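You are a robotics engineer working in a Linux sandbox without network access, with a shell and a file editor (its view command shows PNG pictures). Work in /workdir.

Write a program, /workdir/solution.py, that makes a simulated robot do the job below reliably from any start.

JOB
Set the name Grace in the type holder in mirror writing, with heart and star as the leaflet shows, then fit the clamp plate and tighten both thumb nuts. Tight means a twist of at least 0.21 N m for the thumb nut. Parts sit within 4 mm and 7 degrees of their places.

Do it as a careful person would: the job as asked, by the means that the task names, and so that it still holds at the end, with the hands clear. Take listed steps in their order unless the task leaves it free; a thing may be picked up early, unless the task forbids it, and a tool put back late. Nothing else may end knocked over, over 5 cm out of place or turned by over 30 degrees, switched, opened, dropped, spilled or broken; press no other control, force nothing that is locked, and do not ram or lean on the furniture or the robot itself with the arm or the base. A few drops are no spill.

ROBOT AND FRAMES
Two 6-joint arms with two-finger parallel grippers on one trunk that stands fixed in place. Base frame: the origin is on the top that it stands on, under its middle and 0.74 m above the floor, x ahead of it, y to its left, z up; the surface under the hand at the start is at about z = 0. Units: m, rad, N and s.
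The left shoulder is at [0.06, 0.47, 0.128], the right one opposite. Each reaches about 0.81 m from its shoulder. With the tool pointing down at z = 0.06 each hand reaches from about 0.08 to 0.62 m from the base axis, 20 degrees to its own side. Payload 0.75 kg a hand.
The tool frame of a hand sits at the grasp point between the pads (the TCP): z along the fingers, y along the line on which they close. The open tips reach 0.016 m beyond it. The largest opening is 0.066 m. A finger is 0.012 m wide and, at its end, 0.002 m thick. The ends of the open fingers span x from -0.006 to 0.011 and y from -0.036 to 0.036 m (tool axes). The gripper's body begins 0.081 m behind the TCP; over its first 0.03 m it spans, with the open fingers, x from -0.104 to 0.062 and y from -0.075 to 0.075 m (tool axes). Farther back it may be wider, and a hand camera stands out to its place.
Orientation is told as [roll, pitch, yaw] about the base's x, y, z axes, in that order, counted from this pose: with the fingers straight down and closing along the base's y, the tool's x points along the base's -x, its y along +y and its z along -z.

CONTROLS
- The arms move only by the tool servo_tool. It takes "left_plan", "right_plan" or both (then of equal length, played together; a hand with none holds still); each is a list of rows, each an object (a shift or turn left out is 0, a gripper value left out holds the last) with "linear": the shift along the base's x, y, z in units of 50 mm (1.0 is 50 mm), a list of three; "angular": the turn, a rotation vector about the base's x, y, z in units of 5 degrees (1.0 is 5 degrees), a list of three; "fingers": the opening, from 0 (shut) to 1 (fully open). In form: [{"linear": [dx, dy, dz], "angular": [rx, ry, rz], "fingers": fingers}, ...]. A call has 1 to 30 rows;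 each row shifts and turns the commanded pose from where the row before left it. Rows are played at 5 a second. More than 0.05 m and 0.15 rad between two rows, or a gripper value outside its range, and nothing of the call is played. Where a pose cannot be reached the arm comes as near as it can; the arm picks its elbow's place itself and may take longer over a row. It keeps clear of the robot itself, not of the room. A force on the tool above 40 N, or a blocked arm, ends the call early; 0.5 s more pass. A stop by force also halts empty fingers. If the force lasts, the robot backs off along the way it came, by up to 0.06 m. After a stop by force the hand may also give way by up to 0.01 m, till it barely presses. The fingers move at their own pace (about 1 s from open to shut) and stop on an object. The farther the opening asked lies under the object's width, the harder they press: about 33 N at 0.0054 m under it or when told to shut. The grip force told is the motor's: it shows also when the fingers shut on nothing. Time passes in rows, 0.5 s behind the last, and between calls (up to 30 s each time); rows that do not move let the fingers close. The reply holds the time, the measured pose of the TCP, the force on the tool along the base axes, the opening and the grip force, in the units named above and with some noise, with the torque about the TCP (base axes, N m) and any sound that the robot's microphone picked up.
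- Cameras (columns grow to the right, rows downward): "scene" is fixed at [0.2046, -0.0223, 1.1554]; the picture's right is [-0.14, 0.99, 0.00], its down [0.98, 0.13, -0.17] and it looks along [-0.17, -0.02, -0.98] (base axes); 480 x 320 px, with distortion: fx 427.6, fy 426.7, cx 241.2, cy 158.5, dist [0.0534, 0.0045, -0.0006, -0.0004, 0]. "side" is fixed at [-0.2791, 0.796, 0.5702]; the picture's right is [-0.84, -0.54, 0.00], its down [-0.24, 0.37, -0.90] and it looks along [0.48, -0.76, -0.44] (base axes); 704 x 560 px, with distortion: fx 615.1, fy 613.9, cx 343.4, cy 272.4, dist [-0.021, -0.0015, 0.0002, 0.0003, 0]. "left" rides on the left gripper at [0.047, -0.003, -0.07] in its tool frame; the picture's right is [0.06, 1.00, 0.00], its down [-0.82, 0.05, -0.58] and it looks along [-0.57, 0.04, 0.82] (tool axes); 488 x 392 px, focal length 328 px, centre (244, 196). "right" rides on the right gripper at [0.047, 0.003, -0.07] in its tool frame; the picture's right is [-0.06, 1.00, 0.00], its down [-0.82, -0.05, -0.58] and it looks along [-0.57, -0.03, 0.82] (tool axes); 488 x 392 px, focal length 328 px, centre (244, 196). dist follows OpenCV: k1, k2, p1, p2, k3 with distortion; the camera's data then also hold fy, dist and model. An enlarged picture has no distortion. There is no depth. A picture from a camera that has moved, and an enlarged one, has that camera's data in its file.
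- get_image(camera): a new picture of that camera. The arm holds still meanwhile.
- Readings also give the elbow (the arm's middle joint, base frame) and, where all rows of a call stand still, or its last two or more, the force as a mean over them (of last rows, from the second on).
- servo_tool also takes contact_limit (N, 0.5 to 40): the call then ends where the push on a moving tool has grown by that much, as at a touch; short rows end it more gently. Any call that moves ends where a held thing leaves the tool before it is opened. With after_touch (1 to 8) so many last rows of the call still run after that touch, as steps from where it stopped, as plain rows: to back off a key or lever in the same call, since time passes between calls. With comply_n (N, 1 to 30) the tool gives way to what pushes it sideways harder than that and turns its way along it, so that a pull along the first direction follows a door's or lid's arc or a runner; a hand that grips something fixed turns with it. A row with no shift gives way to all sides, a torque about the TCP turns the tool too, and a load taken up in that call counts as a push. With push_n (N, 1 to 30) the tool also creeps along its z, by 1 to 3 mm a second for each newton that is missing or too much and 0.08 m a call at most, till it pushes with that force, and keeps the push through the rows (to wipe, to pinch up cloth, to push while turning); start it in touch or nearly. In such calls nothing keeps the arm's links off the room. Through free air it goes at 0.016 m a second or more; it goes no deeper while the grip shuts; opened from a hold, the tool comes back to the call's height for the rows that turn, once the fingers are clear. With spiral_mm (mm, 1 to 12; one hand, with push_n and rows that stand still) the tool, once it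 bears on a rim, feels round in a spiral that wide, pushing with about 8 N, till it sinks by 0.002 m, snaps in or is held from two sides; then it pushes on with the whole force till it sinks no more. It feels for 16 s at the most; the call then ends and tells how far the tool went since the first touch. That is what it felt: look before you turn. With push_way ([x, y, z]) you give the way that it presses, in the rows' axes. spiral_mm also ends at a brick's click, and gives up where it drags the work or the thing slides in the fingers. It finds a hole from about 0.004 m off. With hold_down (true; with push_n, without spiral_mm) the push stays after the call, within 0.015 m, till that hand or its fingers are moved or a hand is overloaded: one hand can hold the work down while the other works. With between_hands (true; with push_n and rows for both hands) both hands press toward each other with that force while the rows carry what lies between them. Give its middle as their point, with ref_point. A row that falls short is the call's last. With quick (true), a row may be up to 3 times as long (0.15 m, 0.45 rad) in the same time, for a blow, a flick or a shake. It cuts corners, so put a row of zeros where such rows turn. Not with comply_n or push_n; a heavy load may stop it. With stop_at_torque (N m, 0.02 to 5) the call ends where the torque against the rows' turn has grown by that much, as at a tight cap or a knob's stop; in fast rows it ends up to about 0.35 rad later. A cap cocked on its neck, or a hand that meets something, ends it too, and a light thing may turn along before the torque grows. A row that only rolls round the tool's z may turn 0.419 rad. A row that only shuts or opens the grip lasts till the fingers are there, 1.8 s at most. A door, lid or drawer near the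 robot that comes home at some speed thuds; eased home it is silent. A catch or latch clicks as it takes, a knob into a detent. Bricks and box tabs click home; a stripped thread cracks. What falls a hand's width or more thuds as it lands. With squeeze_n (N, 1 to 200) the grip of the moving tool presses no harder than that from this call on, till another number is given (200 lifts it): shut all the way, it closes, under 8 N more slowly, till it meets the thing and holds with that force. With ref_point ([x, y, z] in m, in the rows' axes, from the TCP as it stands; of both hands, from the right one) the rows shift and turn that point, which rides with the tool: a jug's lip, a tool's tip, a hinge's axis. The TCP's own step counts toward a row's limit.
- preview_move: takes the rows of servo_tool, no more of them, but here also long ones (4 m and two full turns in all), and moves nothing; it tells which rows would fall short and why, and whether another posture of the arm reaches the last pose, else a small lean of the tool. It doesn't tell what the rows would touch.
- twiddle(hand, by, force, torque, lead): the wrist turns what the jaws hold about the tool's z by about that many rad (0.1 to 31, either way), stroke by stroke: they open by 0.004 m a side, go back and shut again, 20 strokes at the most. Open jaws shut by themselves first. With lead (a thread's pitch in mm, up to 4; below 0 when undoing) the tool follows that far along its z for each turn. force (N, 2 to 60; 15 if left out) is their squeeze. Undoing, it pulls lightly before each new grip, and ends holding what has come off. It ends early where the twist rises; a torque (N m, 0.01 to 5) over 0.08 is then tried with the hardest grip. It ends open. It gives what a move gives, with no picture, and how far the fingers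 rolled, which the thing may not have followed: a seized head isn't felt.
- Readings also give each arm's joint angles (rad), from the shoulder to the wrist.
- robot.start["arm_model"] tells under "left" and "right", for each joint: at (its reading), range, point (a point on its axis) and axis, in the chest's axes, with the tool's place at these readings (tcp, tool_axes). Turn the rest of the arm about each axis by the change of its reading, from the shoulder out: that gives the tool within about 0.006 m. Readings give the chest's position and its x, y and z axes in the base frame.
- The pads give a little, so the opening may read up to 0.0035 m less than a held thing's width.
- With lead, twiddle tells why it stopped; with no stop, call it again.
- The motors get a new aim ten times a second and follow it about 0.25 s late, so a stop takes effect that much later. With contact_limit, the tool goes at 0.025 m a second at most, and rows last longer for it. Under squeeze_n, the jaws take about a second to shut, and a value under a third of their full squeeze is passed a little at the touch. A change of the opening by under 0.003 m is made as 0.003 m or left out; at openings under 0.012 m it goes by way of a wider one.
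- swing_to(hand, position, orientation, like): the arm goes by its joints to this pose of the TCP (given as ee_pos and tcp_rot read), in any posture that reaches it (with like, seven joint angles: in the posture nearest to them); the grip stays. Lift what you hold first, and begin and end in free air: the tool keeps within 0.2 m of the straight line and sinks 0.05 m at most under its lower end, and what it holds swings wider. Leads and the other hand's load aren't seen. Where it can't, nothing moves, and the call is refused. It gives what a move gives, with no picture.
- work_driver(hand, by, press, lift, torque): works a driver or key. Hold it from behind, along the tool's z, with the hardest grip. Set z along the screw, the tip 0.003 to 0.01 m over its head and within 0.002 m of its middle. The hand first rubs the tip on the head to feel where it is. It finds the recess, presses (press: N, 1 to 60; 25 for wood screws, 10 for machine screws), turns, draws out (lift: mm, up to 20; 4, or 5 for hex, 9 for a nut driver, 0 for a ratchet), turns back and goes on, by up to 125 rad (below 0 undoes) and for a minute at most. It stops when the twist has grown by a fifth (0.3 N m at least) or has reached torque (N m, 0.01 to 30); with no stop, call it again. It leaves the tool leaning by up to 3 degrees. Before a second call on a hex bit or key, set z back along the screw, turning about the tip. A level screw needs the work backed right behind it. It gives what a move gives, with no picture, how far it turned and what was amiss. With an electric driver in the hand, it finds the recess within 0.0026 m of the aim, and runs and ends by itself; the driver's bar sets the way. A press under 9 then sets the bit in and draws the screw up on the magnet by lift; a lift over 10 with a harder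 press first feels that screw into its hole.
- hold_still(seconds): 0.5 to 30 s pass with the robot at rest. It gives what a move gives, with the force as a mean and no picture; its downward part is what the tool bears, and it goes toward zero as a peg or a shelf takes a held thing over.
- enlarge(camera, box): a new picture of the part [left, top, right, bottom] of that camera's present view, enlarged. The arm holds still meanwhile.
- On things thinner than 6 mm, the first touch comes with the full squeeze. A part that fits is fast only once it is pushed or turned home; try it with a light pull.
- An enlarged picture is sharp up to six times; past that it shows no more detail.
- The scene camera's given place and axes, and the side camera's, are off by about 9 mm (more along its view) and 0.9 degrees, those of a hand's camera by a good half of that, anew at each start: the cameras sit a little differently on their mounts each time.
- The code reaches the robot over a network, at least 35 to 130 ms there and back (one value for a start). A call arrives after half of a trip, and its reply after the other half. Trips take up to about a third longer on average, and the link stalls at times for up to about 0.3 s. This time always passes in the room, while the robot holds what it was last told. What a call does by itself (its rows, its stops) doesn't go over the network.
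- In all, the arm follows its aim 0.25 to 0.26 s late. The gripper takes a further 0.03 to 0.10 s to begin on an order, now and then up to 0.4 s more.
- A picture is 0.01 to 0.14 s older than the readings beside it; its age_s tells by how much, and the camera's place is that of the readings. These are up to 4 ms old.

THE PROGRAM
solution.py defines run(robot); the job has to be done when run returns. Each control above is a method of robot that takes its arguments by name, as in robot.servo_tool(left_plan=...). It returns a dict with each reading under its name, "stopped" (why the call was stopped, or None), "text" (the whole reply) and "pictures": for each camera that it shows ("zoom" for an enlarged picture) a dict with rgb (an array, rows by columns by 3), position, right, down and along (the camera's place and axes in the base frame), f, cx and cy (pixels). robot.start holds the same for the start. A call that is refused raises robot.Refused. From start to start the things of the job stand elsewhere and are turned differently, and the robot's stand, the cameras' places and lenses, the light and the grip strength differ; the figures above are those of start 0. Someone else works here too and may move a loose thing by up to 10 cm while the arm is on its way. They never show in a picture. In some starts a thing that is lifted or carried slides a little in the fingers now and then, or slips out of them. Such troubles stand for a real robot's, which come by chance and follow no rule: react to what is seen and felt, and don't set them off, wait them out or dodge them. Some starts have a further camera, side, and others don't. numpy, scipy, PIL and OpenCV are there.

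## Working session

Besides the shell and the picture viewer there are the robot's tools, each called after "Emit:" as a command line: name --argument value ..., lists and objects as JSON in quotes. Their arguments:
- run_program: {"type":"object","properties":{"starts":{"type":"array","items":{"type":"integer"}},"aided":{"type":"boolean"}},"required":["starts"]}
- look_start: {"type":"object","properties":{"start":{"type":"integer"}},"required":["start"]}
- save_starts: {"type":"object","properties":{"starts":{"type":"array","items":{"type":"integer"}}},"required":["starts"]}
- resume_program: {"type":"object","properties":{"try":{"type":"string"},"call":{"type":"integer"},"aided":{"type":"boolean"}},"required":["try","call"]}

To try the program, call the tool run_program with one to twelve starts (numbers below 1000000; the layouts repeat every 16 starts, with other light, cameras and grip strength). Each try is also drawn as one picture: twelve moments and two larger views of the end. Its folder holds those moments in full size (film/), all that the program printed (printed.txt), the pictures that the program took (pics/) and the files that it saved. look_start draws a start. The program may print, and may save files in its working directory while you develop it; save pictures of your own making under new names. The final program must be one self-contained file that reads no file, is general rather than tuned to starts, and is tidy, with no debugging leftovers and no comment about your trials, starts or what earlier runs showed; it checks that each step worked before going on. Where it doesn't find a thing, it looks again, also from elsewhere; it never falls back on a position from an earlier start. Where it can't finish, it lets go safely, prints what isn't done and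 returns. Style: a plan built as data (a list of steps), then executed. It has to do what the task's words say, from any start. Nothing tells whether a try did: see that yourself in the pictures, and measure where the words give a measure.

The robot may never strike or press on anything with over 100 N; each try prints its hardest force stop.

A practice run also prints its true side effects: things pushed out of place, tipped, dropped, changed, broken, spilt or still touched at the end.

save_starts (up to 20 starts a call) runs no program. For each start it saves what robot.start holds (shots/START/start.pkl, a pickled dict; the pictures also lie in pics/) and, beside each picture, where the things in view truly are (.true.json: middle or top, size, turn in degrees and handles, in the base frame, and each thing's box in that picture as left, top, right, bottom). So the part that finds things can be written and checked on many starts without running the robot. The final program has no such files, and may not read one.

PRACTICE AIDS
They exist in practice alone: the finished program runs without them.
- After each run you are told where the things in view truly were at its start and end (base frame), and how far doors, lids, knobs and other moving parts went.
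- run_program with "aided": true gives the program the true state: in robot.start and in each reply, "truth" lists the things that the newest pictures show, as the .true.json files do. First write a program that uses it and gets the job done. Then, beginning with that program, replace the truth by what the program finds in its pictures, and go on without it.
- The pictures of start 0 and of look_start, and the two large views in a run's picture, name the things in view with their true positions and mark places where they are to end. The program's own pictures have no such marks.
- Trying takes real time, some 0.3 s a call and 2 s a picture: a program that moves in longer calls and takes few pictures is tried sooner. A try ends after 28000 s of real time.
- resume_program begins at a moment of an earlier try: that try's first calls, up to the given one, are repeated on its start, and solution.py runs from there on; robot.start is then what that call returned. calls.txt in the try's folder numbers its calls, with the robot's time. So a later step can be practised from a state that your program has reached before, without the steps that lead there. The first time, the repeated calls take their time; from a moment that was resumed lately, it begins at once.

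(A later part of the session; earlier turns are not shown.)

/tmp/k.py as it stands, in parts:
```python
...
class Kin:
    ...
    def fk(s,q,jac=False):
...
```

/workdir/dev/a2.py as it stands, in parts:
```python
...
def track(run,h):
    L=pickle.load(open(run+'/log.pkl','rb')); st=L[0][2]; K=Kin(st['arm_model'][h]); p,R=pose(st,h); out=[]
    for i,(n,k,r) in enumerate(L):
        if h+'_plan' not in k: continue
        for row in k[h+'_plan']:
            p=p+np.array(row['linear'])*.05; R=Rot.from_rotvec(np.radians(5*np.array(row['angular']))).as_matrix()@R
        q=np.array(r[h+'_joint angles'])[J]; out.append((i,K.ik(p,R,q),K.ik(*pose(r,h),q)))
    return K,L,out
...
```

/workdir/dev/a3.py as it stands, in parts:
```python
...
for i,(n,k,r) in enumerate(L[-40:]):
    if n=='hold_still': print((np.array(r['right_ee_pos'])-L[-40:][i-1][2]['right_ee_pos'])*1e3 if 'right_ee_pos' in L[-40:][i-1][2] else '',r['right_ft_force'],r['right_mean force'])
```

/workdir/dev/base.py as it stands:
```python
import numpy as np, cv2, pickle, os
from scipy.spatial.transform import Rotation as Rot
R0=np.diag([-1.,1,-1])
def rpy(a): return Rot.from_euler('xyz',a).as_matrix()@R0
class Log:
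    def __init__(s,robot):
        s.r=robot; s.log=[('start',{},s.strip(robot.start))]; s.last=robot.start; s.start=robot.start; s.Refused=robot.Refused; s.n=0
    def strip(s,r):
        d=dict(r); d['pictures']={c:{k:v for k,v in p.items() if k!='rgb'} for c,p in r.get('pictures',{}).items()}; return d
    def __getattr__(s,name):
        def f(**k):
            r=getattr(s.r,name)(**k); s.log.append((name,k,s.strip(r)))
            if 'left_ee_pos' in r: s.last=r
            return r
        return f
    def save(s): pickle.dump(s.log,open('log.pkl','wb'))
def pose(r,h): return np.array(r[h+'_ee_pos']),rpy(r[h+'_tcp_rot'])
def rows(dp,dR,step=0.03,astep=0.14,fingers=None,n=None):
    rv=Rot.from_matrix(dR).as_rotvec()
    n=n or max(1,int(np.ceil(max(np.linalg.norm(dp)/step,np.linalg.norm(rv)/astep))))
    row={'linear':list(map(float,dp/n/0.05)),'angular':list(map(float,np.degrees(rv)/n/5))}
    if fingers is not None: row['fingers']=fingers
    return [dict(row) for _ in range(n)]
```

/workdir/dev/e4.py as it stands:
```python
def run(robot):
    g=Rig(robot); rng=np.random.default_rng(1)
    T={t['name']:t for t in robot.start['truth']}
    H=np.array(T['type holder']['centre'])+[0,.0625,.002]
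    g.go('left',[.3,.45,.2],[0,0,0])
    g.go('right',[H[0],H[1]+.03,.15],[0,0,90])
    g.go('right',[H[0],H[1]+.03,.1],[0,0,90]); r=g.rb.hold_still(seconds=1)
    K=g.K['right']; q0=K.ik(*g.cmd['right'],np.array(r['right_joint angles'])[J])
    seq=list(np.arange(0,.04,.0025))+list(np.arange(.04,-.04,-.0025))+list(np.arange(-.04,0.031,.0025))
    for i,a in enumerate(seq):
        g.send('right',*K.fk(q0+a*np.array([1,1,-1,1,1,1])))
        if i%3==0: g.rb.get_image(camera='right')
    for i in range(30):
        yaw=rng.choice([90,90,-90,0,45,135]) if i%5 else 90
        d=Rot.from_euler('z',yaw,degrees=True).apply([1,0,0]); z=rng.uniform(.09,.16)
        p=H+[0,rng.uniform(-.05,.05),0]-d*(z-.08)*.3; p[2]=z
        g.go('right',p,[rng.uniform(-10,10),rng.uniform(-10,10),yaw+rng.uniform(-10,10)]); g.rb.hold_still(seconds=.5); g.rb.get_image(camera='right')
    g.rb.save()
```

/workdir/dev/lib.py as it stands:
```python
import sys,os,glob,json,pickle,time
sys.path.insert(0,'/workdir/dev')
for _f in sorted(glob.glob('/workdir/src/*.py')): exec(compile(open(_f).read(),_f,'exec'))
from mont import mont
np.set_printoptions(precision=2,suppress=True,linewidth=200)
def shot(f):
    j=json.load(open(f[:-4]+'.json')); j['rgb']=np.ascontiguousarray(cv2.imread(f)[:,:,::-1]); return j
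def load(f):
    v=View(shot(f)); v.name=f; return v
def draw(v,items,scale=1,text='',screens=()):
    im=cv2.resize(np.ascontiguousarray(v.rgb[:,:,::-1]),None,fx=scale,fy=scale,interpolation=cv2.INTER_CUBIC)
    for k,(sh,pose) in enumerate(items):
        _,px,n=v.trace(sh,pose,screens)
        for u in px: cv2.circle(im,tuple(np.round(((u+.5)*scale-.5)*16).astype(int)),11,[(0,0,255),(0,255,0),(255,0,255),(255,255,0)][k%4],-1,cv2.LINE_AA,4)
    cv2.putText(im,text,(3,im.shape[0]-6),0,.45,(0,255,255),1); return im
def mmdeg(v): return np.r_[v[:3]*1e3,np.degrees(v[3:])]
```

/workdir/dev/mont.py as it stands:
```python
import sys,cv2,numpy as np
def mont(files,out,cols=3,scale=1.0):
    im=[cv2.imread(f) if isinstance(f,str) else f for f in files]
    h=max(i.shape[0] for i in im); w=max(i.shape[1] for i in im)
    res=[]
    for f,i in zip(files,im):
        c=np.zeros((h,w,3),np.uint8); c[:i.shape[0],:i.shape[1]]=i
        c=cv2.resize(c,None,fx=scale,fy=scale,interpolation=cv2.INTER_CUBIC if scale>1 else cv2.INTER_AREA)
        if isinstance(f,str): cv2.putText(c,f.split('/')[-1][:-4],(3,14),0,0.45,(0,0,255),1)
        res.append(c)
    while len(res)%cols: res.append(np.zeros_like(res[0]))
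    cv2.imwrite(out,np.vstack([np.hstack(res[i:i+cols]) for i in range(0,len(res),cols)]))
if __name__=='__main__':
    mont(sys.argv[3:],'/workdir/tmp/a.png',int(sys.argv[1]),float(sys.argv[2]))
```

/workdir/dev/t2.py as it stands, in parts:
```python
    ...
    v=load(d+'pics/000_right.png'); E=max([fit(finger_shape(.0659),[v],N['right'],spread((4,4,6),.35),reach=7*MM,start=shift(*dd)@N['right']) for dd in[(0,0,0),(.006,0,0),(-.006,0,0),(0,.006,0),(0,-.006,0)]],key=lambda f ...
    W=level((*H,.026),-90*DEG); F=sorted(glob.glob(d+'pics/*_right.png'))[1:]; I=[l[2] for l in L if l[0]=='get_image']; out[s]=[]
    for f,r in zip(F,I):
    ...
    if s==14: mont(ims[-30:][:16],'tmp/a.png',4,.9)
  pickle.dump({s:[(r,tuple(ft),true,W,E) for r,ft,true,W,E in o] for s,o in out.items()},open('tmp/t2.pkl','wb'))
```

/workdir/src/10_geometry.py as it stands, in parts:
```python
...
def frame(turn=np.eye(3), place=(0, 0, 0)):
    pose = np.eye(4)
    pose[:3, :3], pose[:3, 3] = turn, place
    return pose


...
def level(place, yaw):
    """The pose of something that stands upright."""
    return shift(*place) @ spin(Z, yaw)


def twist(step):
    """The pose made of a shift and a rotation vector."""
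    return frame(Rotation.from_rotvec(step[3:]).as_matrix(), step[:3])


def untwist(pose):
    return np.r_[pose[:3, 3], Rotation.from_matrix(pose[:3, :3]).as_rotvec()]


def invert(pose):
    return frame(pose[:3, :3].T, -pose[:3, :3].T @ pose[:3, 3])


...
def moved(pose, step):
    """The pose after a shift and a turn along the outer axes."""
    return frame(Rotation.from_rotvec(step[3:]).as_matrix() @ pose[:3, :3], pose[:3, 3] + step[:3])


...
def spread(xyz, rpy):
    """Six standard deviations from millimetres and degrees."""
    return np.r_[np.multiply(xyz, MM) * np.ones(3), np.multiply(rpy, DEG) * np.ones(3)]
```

View /workdir/tmp/a.png

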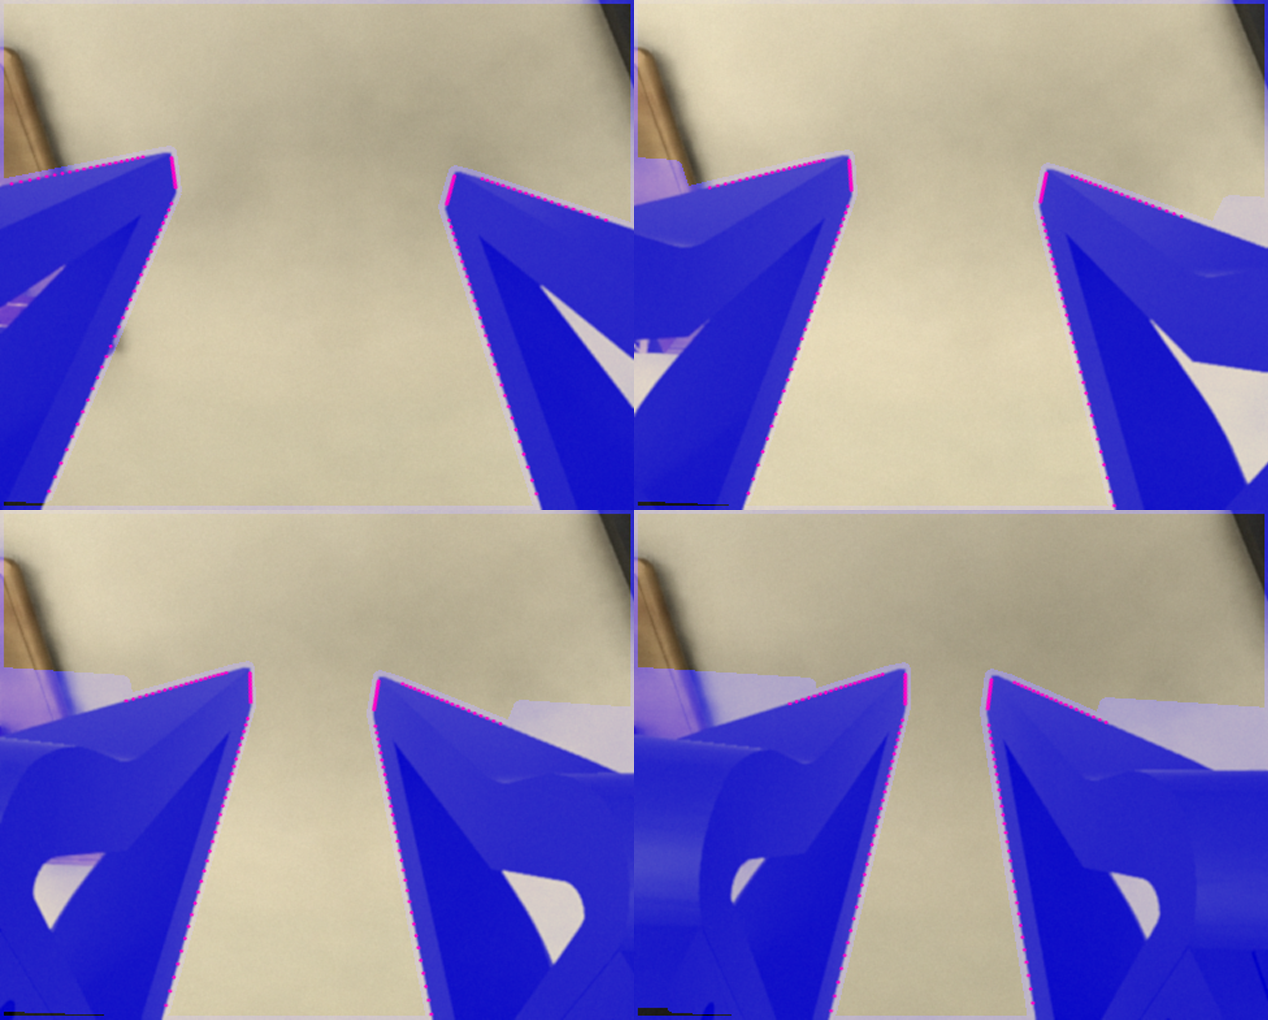

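```bash
cd /workdir && sed -i "s/I=\[l\[2\] for l in L if l\[0\]=='get_image'\]/I=[L[i-1][2] for i,l in enumerate(L) if l[0]=='get_image']/" dev/t2.py && python3 dev/t2.py | awk 'NR<8 || NR>28' | head -75
```

```text
0.8596491228070176 [-4.38 -0.86 -8.18  0.    0.09  0.22]
007 0.79 223 [228, 228, 228, 227] [ 2.98 -2.39  2.28 -1.6  -1.67 -0.32] [0.36 0.14 0.67 0.92 0.4  0.12] 0.38
012 0.89 250 [250, 253, 250, 251] [ 4.44 -2.42  2.14 -1.63 -0.91 -0.36] [0.37 0.14 0.66 0.87 0.41 0.12] 0.39
016 0.88 241 [234, 234, 234, 235] [ 3.9  -2.26  1.83 -1.54 -1.3  -0.31] [0.35 0.15 0.67 0.84 0.39 0.12] 0.37
020 0.85 229 [236, 236, 237, 237] [ 3.23 -2.49  1.88 -1.6  -1.57 -0.3 ] [0.32 0.17 0.72 0.82 0.4  0.13] 0.37
025 0.86 230 [230, 229, 230, 230] [ 3.43 -2.31  1.97 -1.55 -1.49 -0.23] [0.32 0.17 0.72 0.82 0.4  0.13] 0.39
029 0.86 223 [229, 228, 230, 229] [ 2.74 -2.18  1.45 -1.53 -1.87 -0.27] [0.31 0.21 0.8  0.8  0.42 0.15] 0.38
126 0.96 341 [341, 341, 342, 341] [11.35 -1.34 -5.36 -2.57  2.88 -0.64] [0.31 0.37 1.04 1.   0.51 0.25] 0.27
130 0.99 331 [331, 331, 331, 331] [ 7.65  3.16  1.07 -2.52 -1.1  -0.5 ] [0.68 0.37 1.36 1.26 0.52 0.19] 0.28
134 0.91 383 [384, 382, 381, 383] [ 3.78 -3.11  0.69 -1.   -1.26 -0.14] [0.51 0.09 0.64 1.23 0.36 0.09] 0.29
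137 0.92 246 [248, 248, 246, 246] [ 1.82 -0.58 -0.16 -1.96 -2.98 -0.76] [0.57 0.29 1.62 2.21 0.78 0.22] 0.28
141 0.97 272 [192, 185, 172, 272] [15.93 -1.39  1.5  -1.78  7.03 -0.03] [0.17 0.13 0.61 1.63 0.81 0.13] 0.27
145 0.99 357 [356, 356, 356, 356] [ 6.79  5.02  2.52 -1.98 -1.98 -0.69] [0.85 0.21 1.19 1.27 0.55 0.15] 0.27
148 0.98 271 [273, 273, 273, 273] [ 3.9   1.8   1.36 -3.11 -1.56 -0.73] [0.29 0.31 1.22 0.93 0.58 0.19] 0.27
152 0.93 423 [285, 426, 282, 424] [ 4.34  1.76  3.67 -1.88 -1.94 -0.72] [0.32 0.14 0.48 0.83 0.48 0.15] 0.28
155 0.99 357 [356, 357, 357, 356] [ 8.39 -4.61  0.62 -1.82  0.89 -0.66] [0.76 0.13 0.92 1.59 0.6  0.11] 0.27
159 0.88 382 [380, 361, 415, 354] [ 4.62 -3.29  1.29 -1.66 -1.71 -0.25] [0.35 0.11 0.58 1.15 0.34 0.1 ] 0.28
162 0.9 390 [360, 384, 370, 391] [ 3.87  0.16  2.31 -2.71 -1.75 -0.42] [0.17 0.1  0.52 1.38 0.35 0.09] 0.28
166 0.99 280 [279, 279, 279, 279] [ 4.06  1.72  1.1  -2.75 -1.31 -0.27] [0.38 0.21 1.01 0.87 0.47 0.15] 0.27
169 0.96 307 [307, 307, 307, 307] [ 5.27  1.45 -0.47 -2.91 -0.36 -0.2 ] [0.56 0.43 1.42 1.41 0.45 0.19] 0.27
172 0.94 301 [302, 302, 301, 303] [ 5.06  1.51 -0.35 -2.98 -0.53 -0.2 ] [0.55 0.42 1.39 1.38 0.45 0.19] 0.27
176 0.91 296 [299, 300, 299, 299] [ 4.93  1.66 -0.77 -3.   -0.44 -0.29] [0.53 0.43 1.37 1.34 0.45 0.2 ] 0.28
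179 0.96 310 [309, 310, 310, 310] [ 5.02  1.63 -0.62 -3.02 -0.49 -0.24] [0.54 0.45 1.41 1.34 0.45 0.2 ] 0.28
182 0.97 281 [280, 281, 278, 278] [ 3.88  0.3   1.97 -2.52 -1.24 -0.48] [0.21 0.42 1.64 1.28 0.78 0.25] 0.26
186 1.0 310 [309, 309, 309, 309] [ 4.07  0.33  1.74 -2.59 -0.94 -0.4 ] [0.23 0.45 1.71 1.35 0.79 0.27] 0.27
189 0.98 177 [177, 177, 177, 177] [ 5.31  1.61  1.49 -3.73 -1.08 -0.83] [0.23 0.27 1.5  0.92 0.76 0.19] 0.27
193 0.89 186 [183, 185, 184, 186] [ 4.27 -5.42  2.81 -1.49 -1.18 -0.66] [0.35 0.26 1.24 1.3  1.2  0.21] 0.18
196 0.93 435 [416, 436, 436, 416] [ 3.04 -2.02  2.23 -2.11 -2.32 -0.64] [0.72 0.12 1.12 1.29 0.45 0.11] 0.2
200 0.98 223 [226, 226, 225, 226] [ 7.04  2.3   2.7  -5.08  0.31 -0.67] [0.15 0.16 1.36 1.14 0.88 0.13] 0.27
203 0.87 88 [86, 86, 86, 87] [  7.9  -12.09 -14.8    5.83   0.56   0.09] [0.33 0.41 0.66 0.74 0.59 0.26] 0.26
207 0.98 334 [338, 335, 336, 335] [ 3.09  0.68  1.03 -2.89  0.09 -0.28] [0.19 0.39 1.69 1.74 0.79 0.24] 0.27
210 0.93 116 [124, 125, 125, 124] [ 7.86 -4.77  2.99 -1.47 -0.67 -0.46] [0.13 0.26 1.69 1.2  1.05 0.18] 0.25
214 0.44 57 [60, 58, 58, 62] [ 7.27 45.52  3.39 -5.14  3.41 -0.24] [ 2.01  1.72 12.01  2.01  7.55  1.07] 0.26
217 0.96 217 [210, 211, 210, 210] [11.07 -2.08  2.67 -1.81  2.18 -0.31] [0.13 0.17 0.92 2.4  0.78 0.14] 0.26
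221 0.84 299 [253, 306, 240, 237] [ 0.09 -2.52  1.73 -1.84 -2.37 -0.75] [0.19 0.15 0.47 0.95 0.37 0.17] 0.28
224 0.92 339 [349, 341, 256, 256] [ 0.48 -2.56  1.79 -1.84 -2.37 -0.77] [0.17 0.16 0.48 0.96 0.39 0.17] 0.28
1.0 [-2.3   5.28 -1.11 -0.    0.17 -0.3 ]
007 0.98 292 [294, 294, 293, 293] [-1.17 -2.66  1.99  2.48  4.05  0.1 ] [0.46 0.13 0.76 1.04 0.47 0.11] 0.27
012 0.93 279 [278, 278, 278, 278] [-0.69 -2.91  1.9   2.84  4.55  0.11] [0.47 0.12 0.71 1.13 0.48 0.11] 0.27
016 0.93 274 [276, 278, 279, 276] [-1.3  -3.05  1.88  2.7   4.07  0.11] [0.46 0.13 0.72 1.04 0.44 0.11] 0.28
021 0.95 277 [281, 282, 284, 281] [-1.63 -2.57  1.91  2.72  3.96  0.06] [0.45 0.15 0.76 1.06 0.43 0.12] 0.36
025 0.93 265 [265, 263, 265, 263] [-1.6  -2.69  2.18  2.74  4.    0.11] [0.45 0.17 0.81 1.11 0.42 0.13] 0.36
030 0.93 259 [257, 259, 259, 259] [-2.28 -2.47  1.72  2.82  3.51  0.11] [0.44 0.19 0.84 1.02 0.41 0.13] 0.37
034 0.94 258 [257, 258, 259, 258] [-2.26 -2.44  1.73  2.85  3.55  0.18] [0.43 0.18 0.83 1.03 0.41 0.13] 0.35
039 0.91 259 [262, 261, 260, 261] [-3.19 -2.38  1.6   2.66  2.93  0.14] [0.41 0.19 0.82 0.93 0.41 0.14] 0.35
043 0.94 271 [281, 277, 280, 277] [-2.17 -2.22  2.1   2.72  3.71  0.04] [0.44 0.17 0.8  1.19 0.42 0.13] 0.35
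048 0.94 276 [276, 276, 276, 276] [-0.64 -2.78  2.66  2.66  4.86  0.01] [0.44 0.14 0.71 1.23 0.46 0.11] 0.35
052 0.92 275 [277, 277, 277, 277] [-0.65 -2.89  1.88  2.86  4.86 -0.03] [0.46 0.12 0.66 1.18 0.45 0.11] 0.36
057 0.91 277 [280, 279, 279, 280] [-1.17 -3.04  1.68  2.88  4.57  0.07] [0.45 0.12 0.64 1.09 0.43 0.1 ] 0.36
061 0.95 293 [294, 293, 293, 294] [-0.73 -2.76  1.47  2.71  4.64 -0.02] [0.46 0.1  0.61 1.18 0.43 0.1 ] 0.38
066 0.92 292 [293, 295, 295, 296] [-0.86 -2.92  1.3   2.81  4.67 -0.05] [0.5  0.1  0.63 1.25 0.46 0.1 ] 0.39
070 0.94 303 [301, 302, 302, 303] [-1.35 -2.73  1.19  2.66  4.2  -0.05] [0.51 0.09 0.65 1.05 0.44 0.1 ] 0.38
075 0.95 310 [311, 312, 312, 312] [-2.26 -2.49  1.26  2.46  3.52 -0.03] [0.51 0.09 0.68 1.02 0.46 0.1 ] 0.39
079 0.96 317 [314, 313, 312, 315] [-2.01 -2.82  1.13  2.45  3.64 -0.1 ] [0.54 0.09 0.67 1.04 0.44 0.1 ] 0.38
084 0.94 310 [305, 309, 306, 306] [-1.85 -2.6   1.    2.5   3.92 -0.07] [0.54 0.09 0.71 1.11 0.46 0.1 ] 0.38
088 0.97 313 [315, 315, 314, 316] [-1.8  -2.51  1.27  2.52  3.62 -0.03] [0.51 0.1  0.71 1.08 0.46 0.1 ] 0.3
093 0.97 309 [311, 311, 311, 311] [-1.44 -2.87  1.33  2.48  4.07 -0.02] [0.51 0.1  0.65 1.05 0.44 0.1 ] 0.29
097 0.94 295 [297, 296, 297, 296] [-0.37 -2.62  1.67  2.57  4.9   0.07] [0.5  0.11 0.67 1.28 0.48 0.1 ] 0.3
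102 0.95 290 [289, 289, 289, 289] [-0.33 -2.57  1.79  2.5   4.71  0.01] [0.49 0.12 0.71 1.26 0.48 0.11] 0.29
106 0.93 279 [280, 280, 280, 280] [-0.81 -2.98  1.87  2.74  4.54  0.05] [0.47 0.12 0.72 1.1  0.48 0.11] 0.29
111 0.92 272 [273, 272, 273, 273] [-0.86 -2.83  2.28  2.71  4.66  0.05] [0.46 0.14 0.73 1.28 0.47 0.11] 0.29
115 0.96 277 [279, 279, 279, 279] [-1.82 -2.8   2.05  2.7   3.76  0.15] [0.46 0.16 0.79 1.05 0.44 0.13] 0.29
120 0.97 278 [278, 278, 277, 278] [-1.88 -2.79  2.05  2.64  3.91  0.03] [0.45 0.17 0.79 1.12 0.43 0.13] 0.31
124 0.97 326 [324, 324, 324, 324] [ 0.95 -4.02  0.26  2.27  6.67  0.47] [0.5  0.13 0.9  1.57 0.59 0.11] 0.28
128 0.9 300 [309, 310, 309, 310] [3.38 2.79 0.06 2.99 5.04 0.16] [2.52 1.14 3.18 2.78 0.77 0.34] 0.29
132 0.96 296 [297, 297, 297, 297] [-1.79  3.55 -0.57  1.36  4.32  0.38] [0.69 0.21 1.06 1.27 0.5  0.16] 0.29
136 0.94 424 [415, 415, 415, 414] [-0.89  1.75  0.8   1.07  4.5  -0.06] [0.29 0.11 0.61 1.94 0.33 0.1 ] 0.3
139 0.98 339 [335, 335, 335, 336] [ 1.57 -2.27  2.63  3.14  5.6   0.4 ] [0.51 0.16 1.06 1.64 0.58 0.13] 0.3
143 0.84 380 [386, 389, 388, 387] [ 0.72  4.44  3.68  1.35  5.14 -0.73] [0.18 0.11 0.68 1.86 0.35 0.11] 0.3
147 0.99 360 [361, 361, 361, 361] [-1.65  2.79 -1.76  1.28  4.65  0.71] [0.85 0.13 0.97 1.32 0.58 0.13] 0.29
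150 0.93 402 [361, 405, 364, 405] [ 0.39  3.26  5.56  3.    5.48 -0.1 ] [0.31 0.12 0.49 1.09 0.47 0.13] 0.29
154 0.94 423 [422, 422, 416, 424] [-6.91  3.58  0.91  1.82  2.38  0.24] [0.47 0.19 0.56 0.83 0.51 0.17] 0.28
157 0.96 345 [344, 344, 345, 344] [-1.42 -1.48  2.48  3.25  2.98  0.3 ] [0.8  0.14 1.02 1.65 0.57 0.13] 0.28
161 0.94 482 [457, 458, 486, 446] [-3.34  1.22  1.91  2.01  3.81 -0.23] [0.25 0.11 0.49 1.41 0.31 0.08] 0.29
164 0.93 491 [484, 485, 485, 485] [-1.12  2.06  2.47  1.54  5.28 -0.37] [0.21 0.11 0.46 1.19 0.32 0.08] 0.29
```

View /workdir/tmp/a.png

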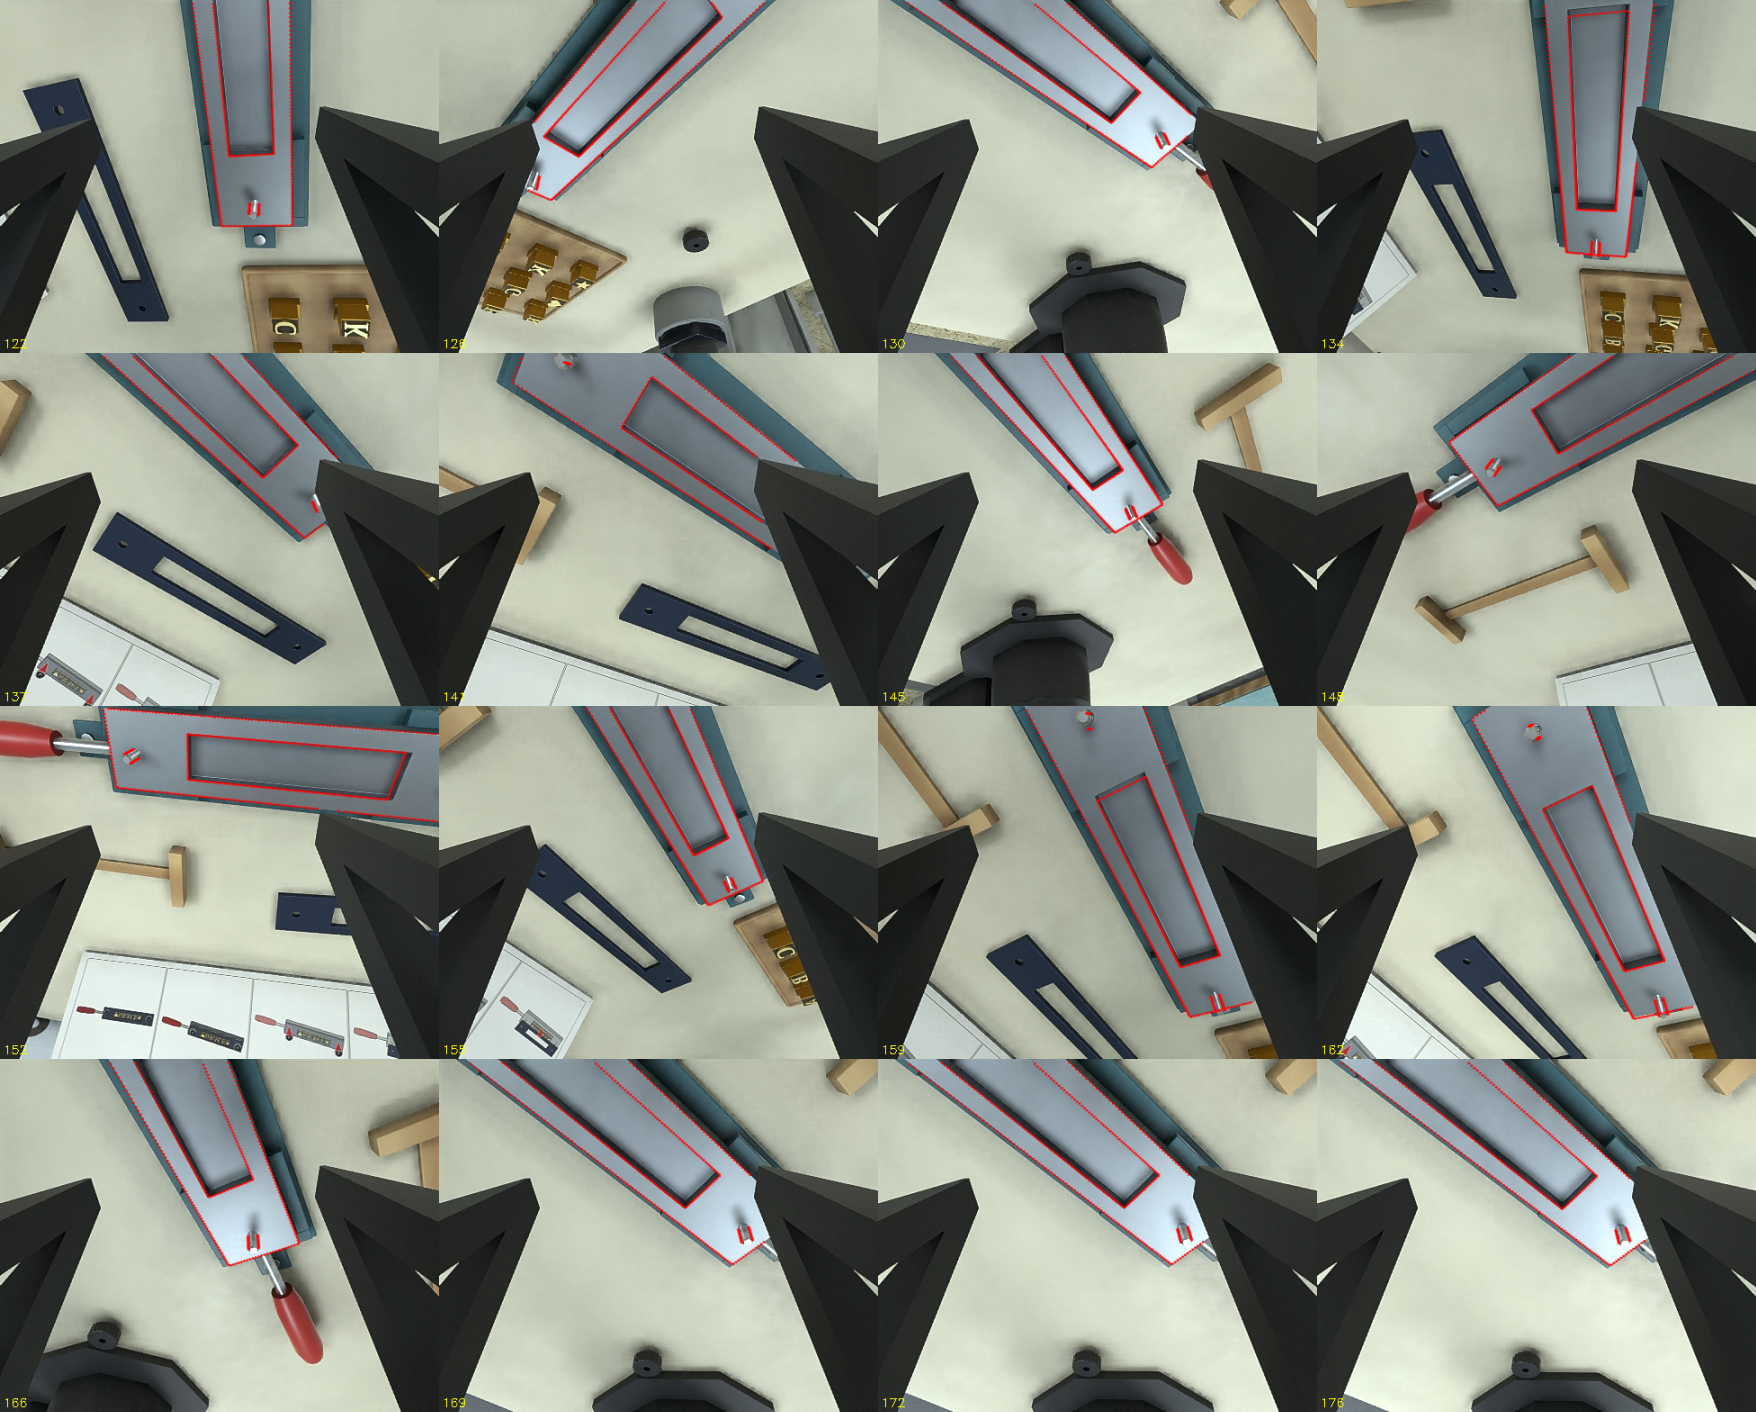

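```bash
cd /workdir && cat > dev/t3.py <<'EOF'
from lib import *
import base,kin
from scipy.optimize import least_squares
D=pickle.load(open('tmp/t2.pkl','rb'))
for s in D:
    L=pickle.load(open(f'runs/007_start{s}/log.pkl','rb')); K=kin.Kin(L[0][2]['arm_model']['right'])
    Q=np.array([l[2]['right_joint angles'] for l in L if 'right_ee_pos' in l[2]])[:,kin.J]; TT=[l[2]['time'] for l in L if 'right_ee_pos' in l[2]]
    play=np.zeros_like(Q)
    for i in range(1,len(Q)): play[i]=np.clip(play[i-1]+(Q[i]-Q[i-1])/.004,-1,1)
    O=[]
    for r,ft,true,W,E in D[s]:
        ft=Fit(*ft)
        if ft.share<.8 or ft.count<150: continue
        q=np.array(r['right_joint angles'])[kin.J]; p,R,Jm=K.fk(q,True); T=frame(*base.pose(r,'right')[::-1])
        tau=Jm[2]  # torque of a unit load at tcp
        O.append((q,T,Jm,ft,W,E,play[TT.index(r['time'])],np.linalg.cholesky(np.linalg.inv(np.linalg.inv(ft.information+np.eye(6))+np.diag(spread(.2,.05)**2))).T))
    def model(x,o,use):
        q,T,Jm,ft,W,E,pl,Lw=o
        dq=x[:6]+use[0]*x[6:12]*Jm[2]+use[1]*x[12:18]*pl
        return moved(T,Jm@dq)@twist(x[18:24]*use[2])
    def res(x,use):
        r=[x[:6]/.05,x[6:12]/.2,x[12:18]/.02,x[18:24]/spread(2,3 if use[2]>1 else .4),x[24:27]/.001]
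        for o in O:
            q,T,Jm,ft,W,E,pl,Lw=o; pred=E@invert(model(x,o,use))@W@level((x[24],x[25],0),x[26])
            r.append(Lw@untwist(invert(ft.pose)@pred))
        return np.concatenate(r)
    for use in((0,0,0),(0,0,1),(0,0,1.001),(1,0,1),(0,1,1),(1,1,1),(1,1,1.001)):
        so=least_squares(res,np.zeros(27),args=(use,),loss='cauchy',f_scale=2,x_scale=1e-3,max_nfev=15); x=so.x
        e=np.array([mmdeg(gap(model(x,o,use),o[4]@level((x[24],x[25],0),x[26])@invert(o[3].pose)@o[5])) for o in O])
        print(s,use,round(so.cost,1),len(O),'med|e|',np.median(abs(e[20:]),0),'\n  off',np.degrees(x[:6]),'sag',x[6:12],'play',np.degrees(x[12:18]),'tool',mmdeg(x[18:24]))
    print(e[::2])
EOF
time python3 dev/t3.py
```

```text
14 (0, 0, 0) 333.8 51 med|e| [1.36 2.26 0.92 0.37 0.44 0.1 ] 
  off [ 1.4  -0.45  0.24 -2.38  0.48  2.62] sag [ 0.  0. -0. -0.  0. -0.] play [ 0. -0. -0. -0.  0. -0.] tool [ 0.  0. -0.  0. -0.  0.]
14 (0, 0, 1) 313.1 51 med|e| [1.05 2.45 0.7  0.8  0.87 0.12] 
  off [ 0.15  0.04 -0.1  -1.8  -0.01  0.65] sag [ 0.  0.  0. -0.  0. -0.] play [ 0.  0. -0.  0. -0.  0.] tool [ 0.35  0.66 -1.82  0.2   0.7   0.62]
14 (0, 0, 1.001) 278.6 51 med|e| [1.26 2.32 0.8  0.56 0.99 0.13] 
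  off [ 0.33  0.06 -0.12 -2.09 -0.02  0.79] sag [-0.  0.  0. -0.  0.  0.] play [ 0. -0.  0. -0.  0. -0.] tool [ 0.69  0.44 -1.88  0.12  0.59  0.8 ]
14 (1, 0, 1) 157.2 51 med|e| [1.21 0.95 0.67 0.35 0.83 0.09] 
  off [ 1.41  0.45 -0.37 -2.91 -0.15  2.79] sag [ 0.    0.   -0.01  0.05 -0.01  0.  ] play [-0.  0. -0. -0.  0. -0.] tool [ 2.24 -0.37 -3.85 -0.13 -0.09  0.11]
14 (0, 1, 1) 221.3 51 med|e| [1.51 1.5  0.62 0.61 0.92 0.09] 
  off [ 0.82  0.18 -0.02 -2.68 -0.18  1.21] sag [ 0.  0.  0. -0. -0.  0.] play [ 0.   -0.    0.    0.01 -0.01 -0.02] tool [ 1.65 -0.16 -3.16 -0.13  0.24  1.09]
14 (1, 1, 1) 219.4 51 med|e| [1.45 1.46 0.64 0.62 0.92 0.1 ] 
  off [ 0.82  0.16 -0.05 -2.67 -0.19  1.21] sag [ 0. -0. -0.  0. -0.  0.] play [ 0.   -0.    0.    0.01 -0.01 -0.02] tool [ 1.64 -0.15 -3.2  -0.13  0.25  1.09]
14 (1, 1, 1.001) 216.9 51 med|e| [1.44 1.46 0.63 0.66 0.93 0.1 ] 
  off [ 0.84  0.15 -0.05 -2.64 -0.19  1.15] sag [ 0. -0. -0.  0. -0.  0.] play [ 0.   -0.    0.    0.01 -0.01 -0.02] tool [ 1.56 -0.15 -3.13 -0.13  0.28  1.16]
[[ 1.4  -0.59  0.2   0.19  0.88  0.  ]
 [ 0.11 -0.64  0.06  0.23  0.25  0.05]
 [-0.44 -0.34 -0.3   0.29  0.01  0.08]
 [ 0.28 -0.57 -0.    0.34  0.38  0.11]
 [-0.2  -0.62  0.1   0.2   0.26  0.03]
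 [ 0.63 -0.74  0.19  0.19  0.48 -0.01]
 [ 1.21 -0.86 -0.14  0.28  0.97  0.02]
 [ 0.92 -0.66 -0.2   0.28  0.67  0.05]
 [ 0.09 -0.68  0.11  0.08  0.06  0.  ]
 [ 1.52 -0.65  0.07  0.22  1.    0.02]
 [ 1.66 -0.77 -0.15  0.34  1.18  0.02]
 [ 0.34 -0.57  0.09  0.2   0.34  0.08]
 [ 1.49 -0.84  0.5   0.47  0.51  0.2 ]
 [ 2.66  2.14 -1.31 -0.91  1.41  0.04]
 [-0.66  0.81 -2.3  -0.19 -1.14 -0.1 ]
 [ 2.22  2.68 -0.54 -0.79  0.82 -0.09]
 [ 1.52  2.34  0.83 -0.33  0.06  0.01]
 [ 1.09 -1.16 -1.65  0.33  0.01  0.09]
 [ 0.69  1.77 -0.33 -0.99  0.42  0.09]
 [ 1.41  1.92 -1.64 -1.12  1.18  0.15]
 [ 1.44  2.06 -1.87 -1.15  1.18  0.11]
 [ 0.64  1.32  0.2  -0.74  0.47  0.01]
 [ 1.77 -2.23 -0.14  0.7  -0.06  0.2 ]
 [ 4.3   4.37  1.04 -2.51  1.69 -0.24]
 [ 8.22  0.33 -0.06  0.28  3.65  0.12]
 [-2.51 -0.37  1.61  0.41 -1.35 -0.32]]
3 (0, 0, 0) 314.6 55 med|e| [1.65 2.52 1.33 0.8  0.99 0.06] 
  off [-1.68 -0.63  0.64  4.59 -0.3  -2.43] sag [-0.  0. -0. -0.  0. -0.] play [-0.  0.  0.  0. -0. -0.] tool [-0.  0.  0.  0. -0. -0.]
3 (0, 0, 1) 185.2 55 med|e| [2.24 1.12 0.77 0.42 1.34 0.07] 
  off [-0.71  0.24  0.25  3.67 -0.66 -1.13] sag [-0. -0.  0. -0. -0. -0.] play [0. 0. 0. 0. 0. 0.] tool [ 2.63 -0.76 -4.44 -0.42 -0.38 -1.02]
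3 (0, 0, 1.001) 182.5 55 med|e| [2.23 1.15 0.77 0.41 1.33 0.07] 
  off [-0.71  0.24  0.24  3.66 -0.66 -1.08] sag [ 0.  0.  0.  0.  0. -0.] play [-0. -0. -0. -0. -0. -0.] tool [ 2.66 -0.79 -4.43 -0.43 -0.39 -1.07]
3 (1, 0, 1) 691.8 55 med|e| [5.69 2.78 0.84 1.09 3.95 0.17] 
  off [ 0.13 -0.12 -0.21  0.72 -0.25 -0.07] sag [ 0. -0.  0. -0. -0.  0.] play [ 0. -0. -0.  0. -0. -0.] tool [ 3.71 -0.76 -0.55 -0.28 -0.18 -0.07]
3 (0, 1, 1) 748.8 55 med|e| [6.16 3.49 0.86 1.38 4.21 0.16] 
  off [ 0.14 -0.08 -0.15  0.45 -0.15 -0.02] sag [-0. -0.  0.  0.  0.  0.] play [ 0.03  0.05 -0.04 -0.02 -0.07  0.02] tool [ 3.87 -0.36 -1.12 -0.12 -0.08 -0.02]
3 (1, 1, 1) 472.7 55 med|e| [4.67 2.05 0.71 0.73 3.26 0.1 ] 
  off [-0.12 -0.14 -0.21  1.67 -0.45 -0.42] sag [-0. -0.  0.  0. -0.  0.] play [ 0.03  0.   -0.03 -0.05 -0.07  0.04] tool [ 3.56 -1.21 -0.03 -0.54 -0.45 -0.4 ]
3 (1, 1, 1.001) 581.3 55 med|e| [5.31 2.41 0.75 1.01 3.65 0.12] 
  off [ 0.02 -0.14 -0.23  1.09 -0.35 -0.22] sag [-0. -0.  0.  0. -0.  0.] play [ 0.03  0.02 -0.05 -0.03 -0.09  0.03] tool [ 3.58 -0.86 -0.03 -0.4  -0.31 -0.22]
[[ 4.91 -1.96 -0.18  1.1   3.12  0.01]
 [ 4.67 -2.65 -0.05  1.22  3.18  0.12]
 [ 4.54 -2.12  0.45  1.29  3.08  0.14]
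 [ 3.87 -1.85 -0.03  1.4   2.62  0.21]
 [ 3.79 -1.45 -0.12  1.31  2.71  0.08]
 [ 5.26 -2.16 -0.38  1.45  3.87  0.03]
 [ 5.07 -2.06 -0.96  1.27  3.68  0.04]
 [ 4.38 -2.03 -1.2   1.22  3.26 -0.01]
 [ 3.64 -2.1  -1.25  1.02  2.71 -0.08]
 [ 3.94 -2.02 -0.83  1.04  2.78 -0.05]
 [ 5.55 -2.1  -0.28  1.08  4.05  0.07]
 [ 5.19 -2.43  0.17  1.29  3.65  0.06]
 [ 4.28 -2.23  0.33  1.24  2.84  0.16]
 [ 8.01 -3.16 -1.27  0.84  5.53  0.38]
 [ 4.28 -2.93 -1.47  0.64  3.85  0.18]
 [ 9.65 -1.8   0.63  1.47  4.9   0.38]
 [ 5.69 -3.53 -2.04  0.58  4.16  0.47]
 [ 3.45  2.41 -0.78  0.12  1.96  0.05]
 [ 2.68  1.33 -0.08  0.31  3.11 -0.07]
 [ 5.02 -2.17 -0.01  1.01  2.9  -0.08]
 [ 5.03 -2.42 -0.69  0.99  3.27 -0.07]
 [ 4.41 -2.43 -0.57  1.02  2.99 -0.07]
 [ 2.71 -1.72 -0.75  0.54  2.21  0.09]
 [ 5.83  0.05 -0.41  2.24  3.1   0.61]
 [17.03  1.96  4.23  2.04  7.8  -0.12]
 [ 9.47  4.91  1.67  0.49  5.37  0.02]
 [ 9.51  4.31  1.45  0.06  5.51 -0.35]
 [11.59 -3.87 -6.4   1.7   7.76 -0.41]]
real	0m22.963s
user	0m39.966s
sys	0m0.091s
```

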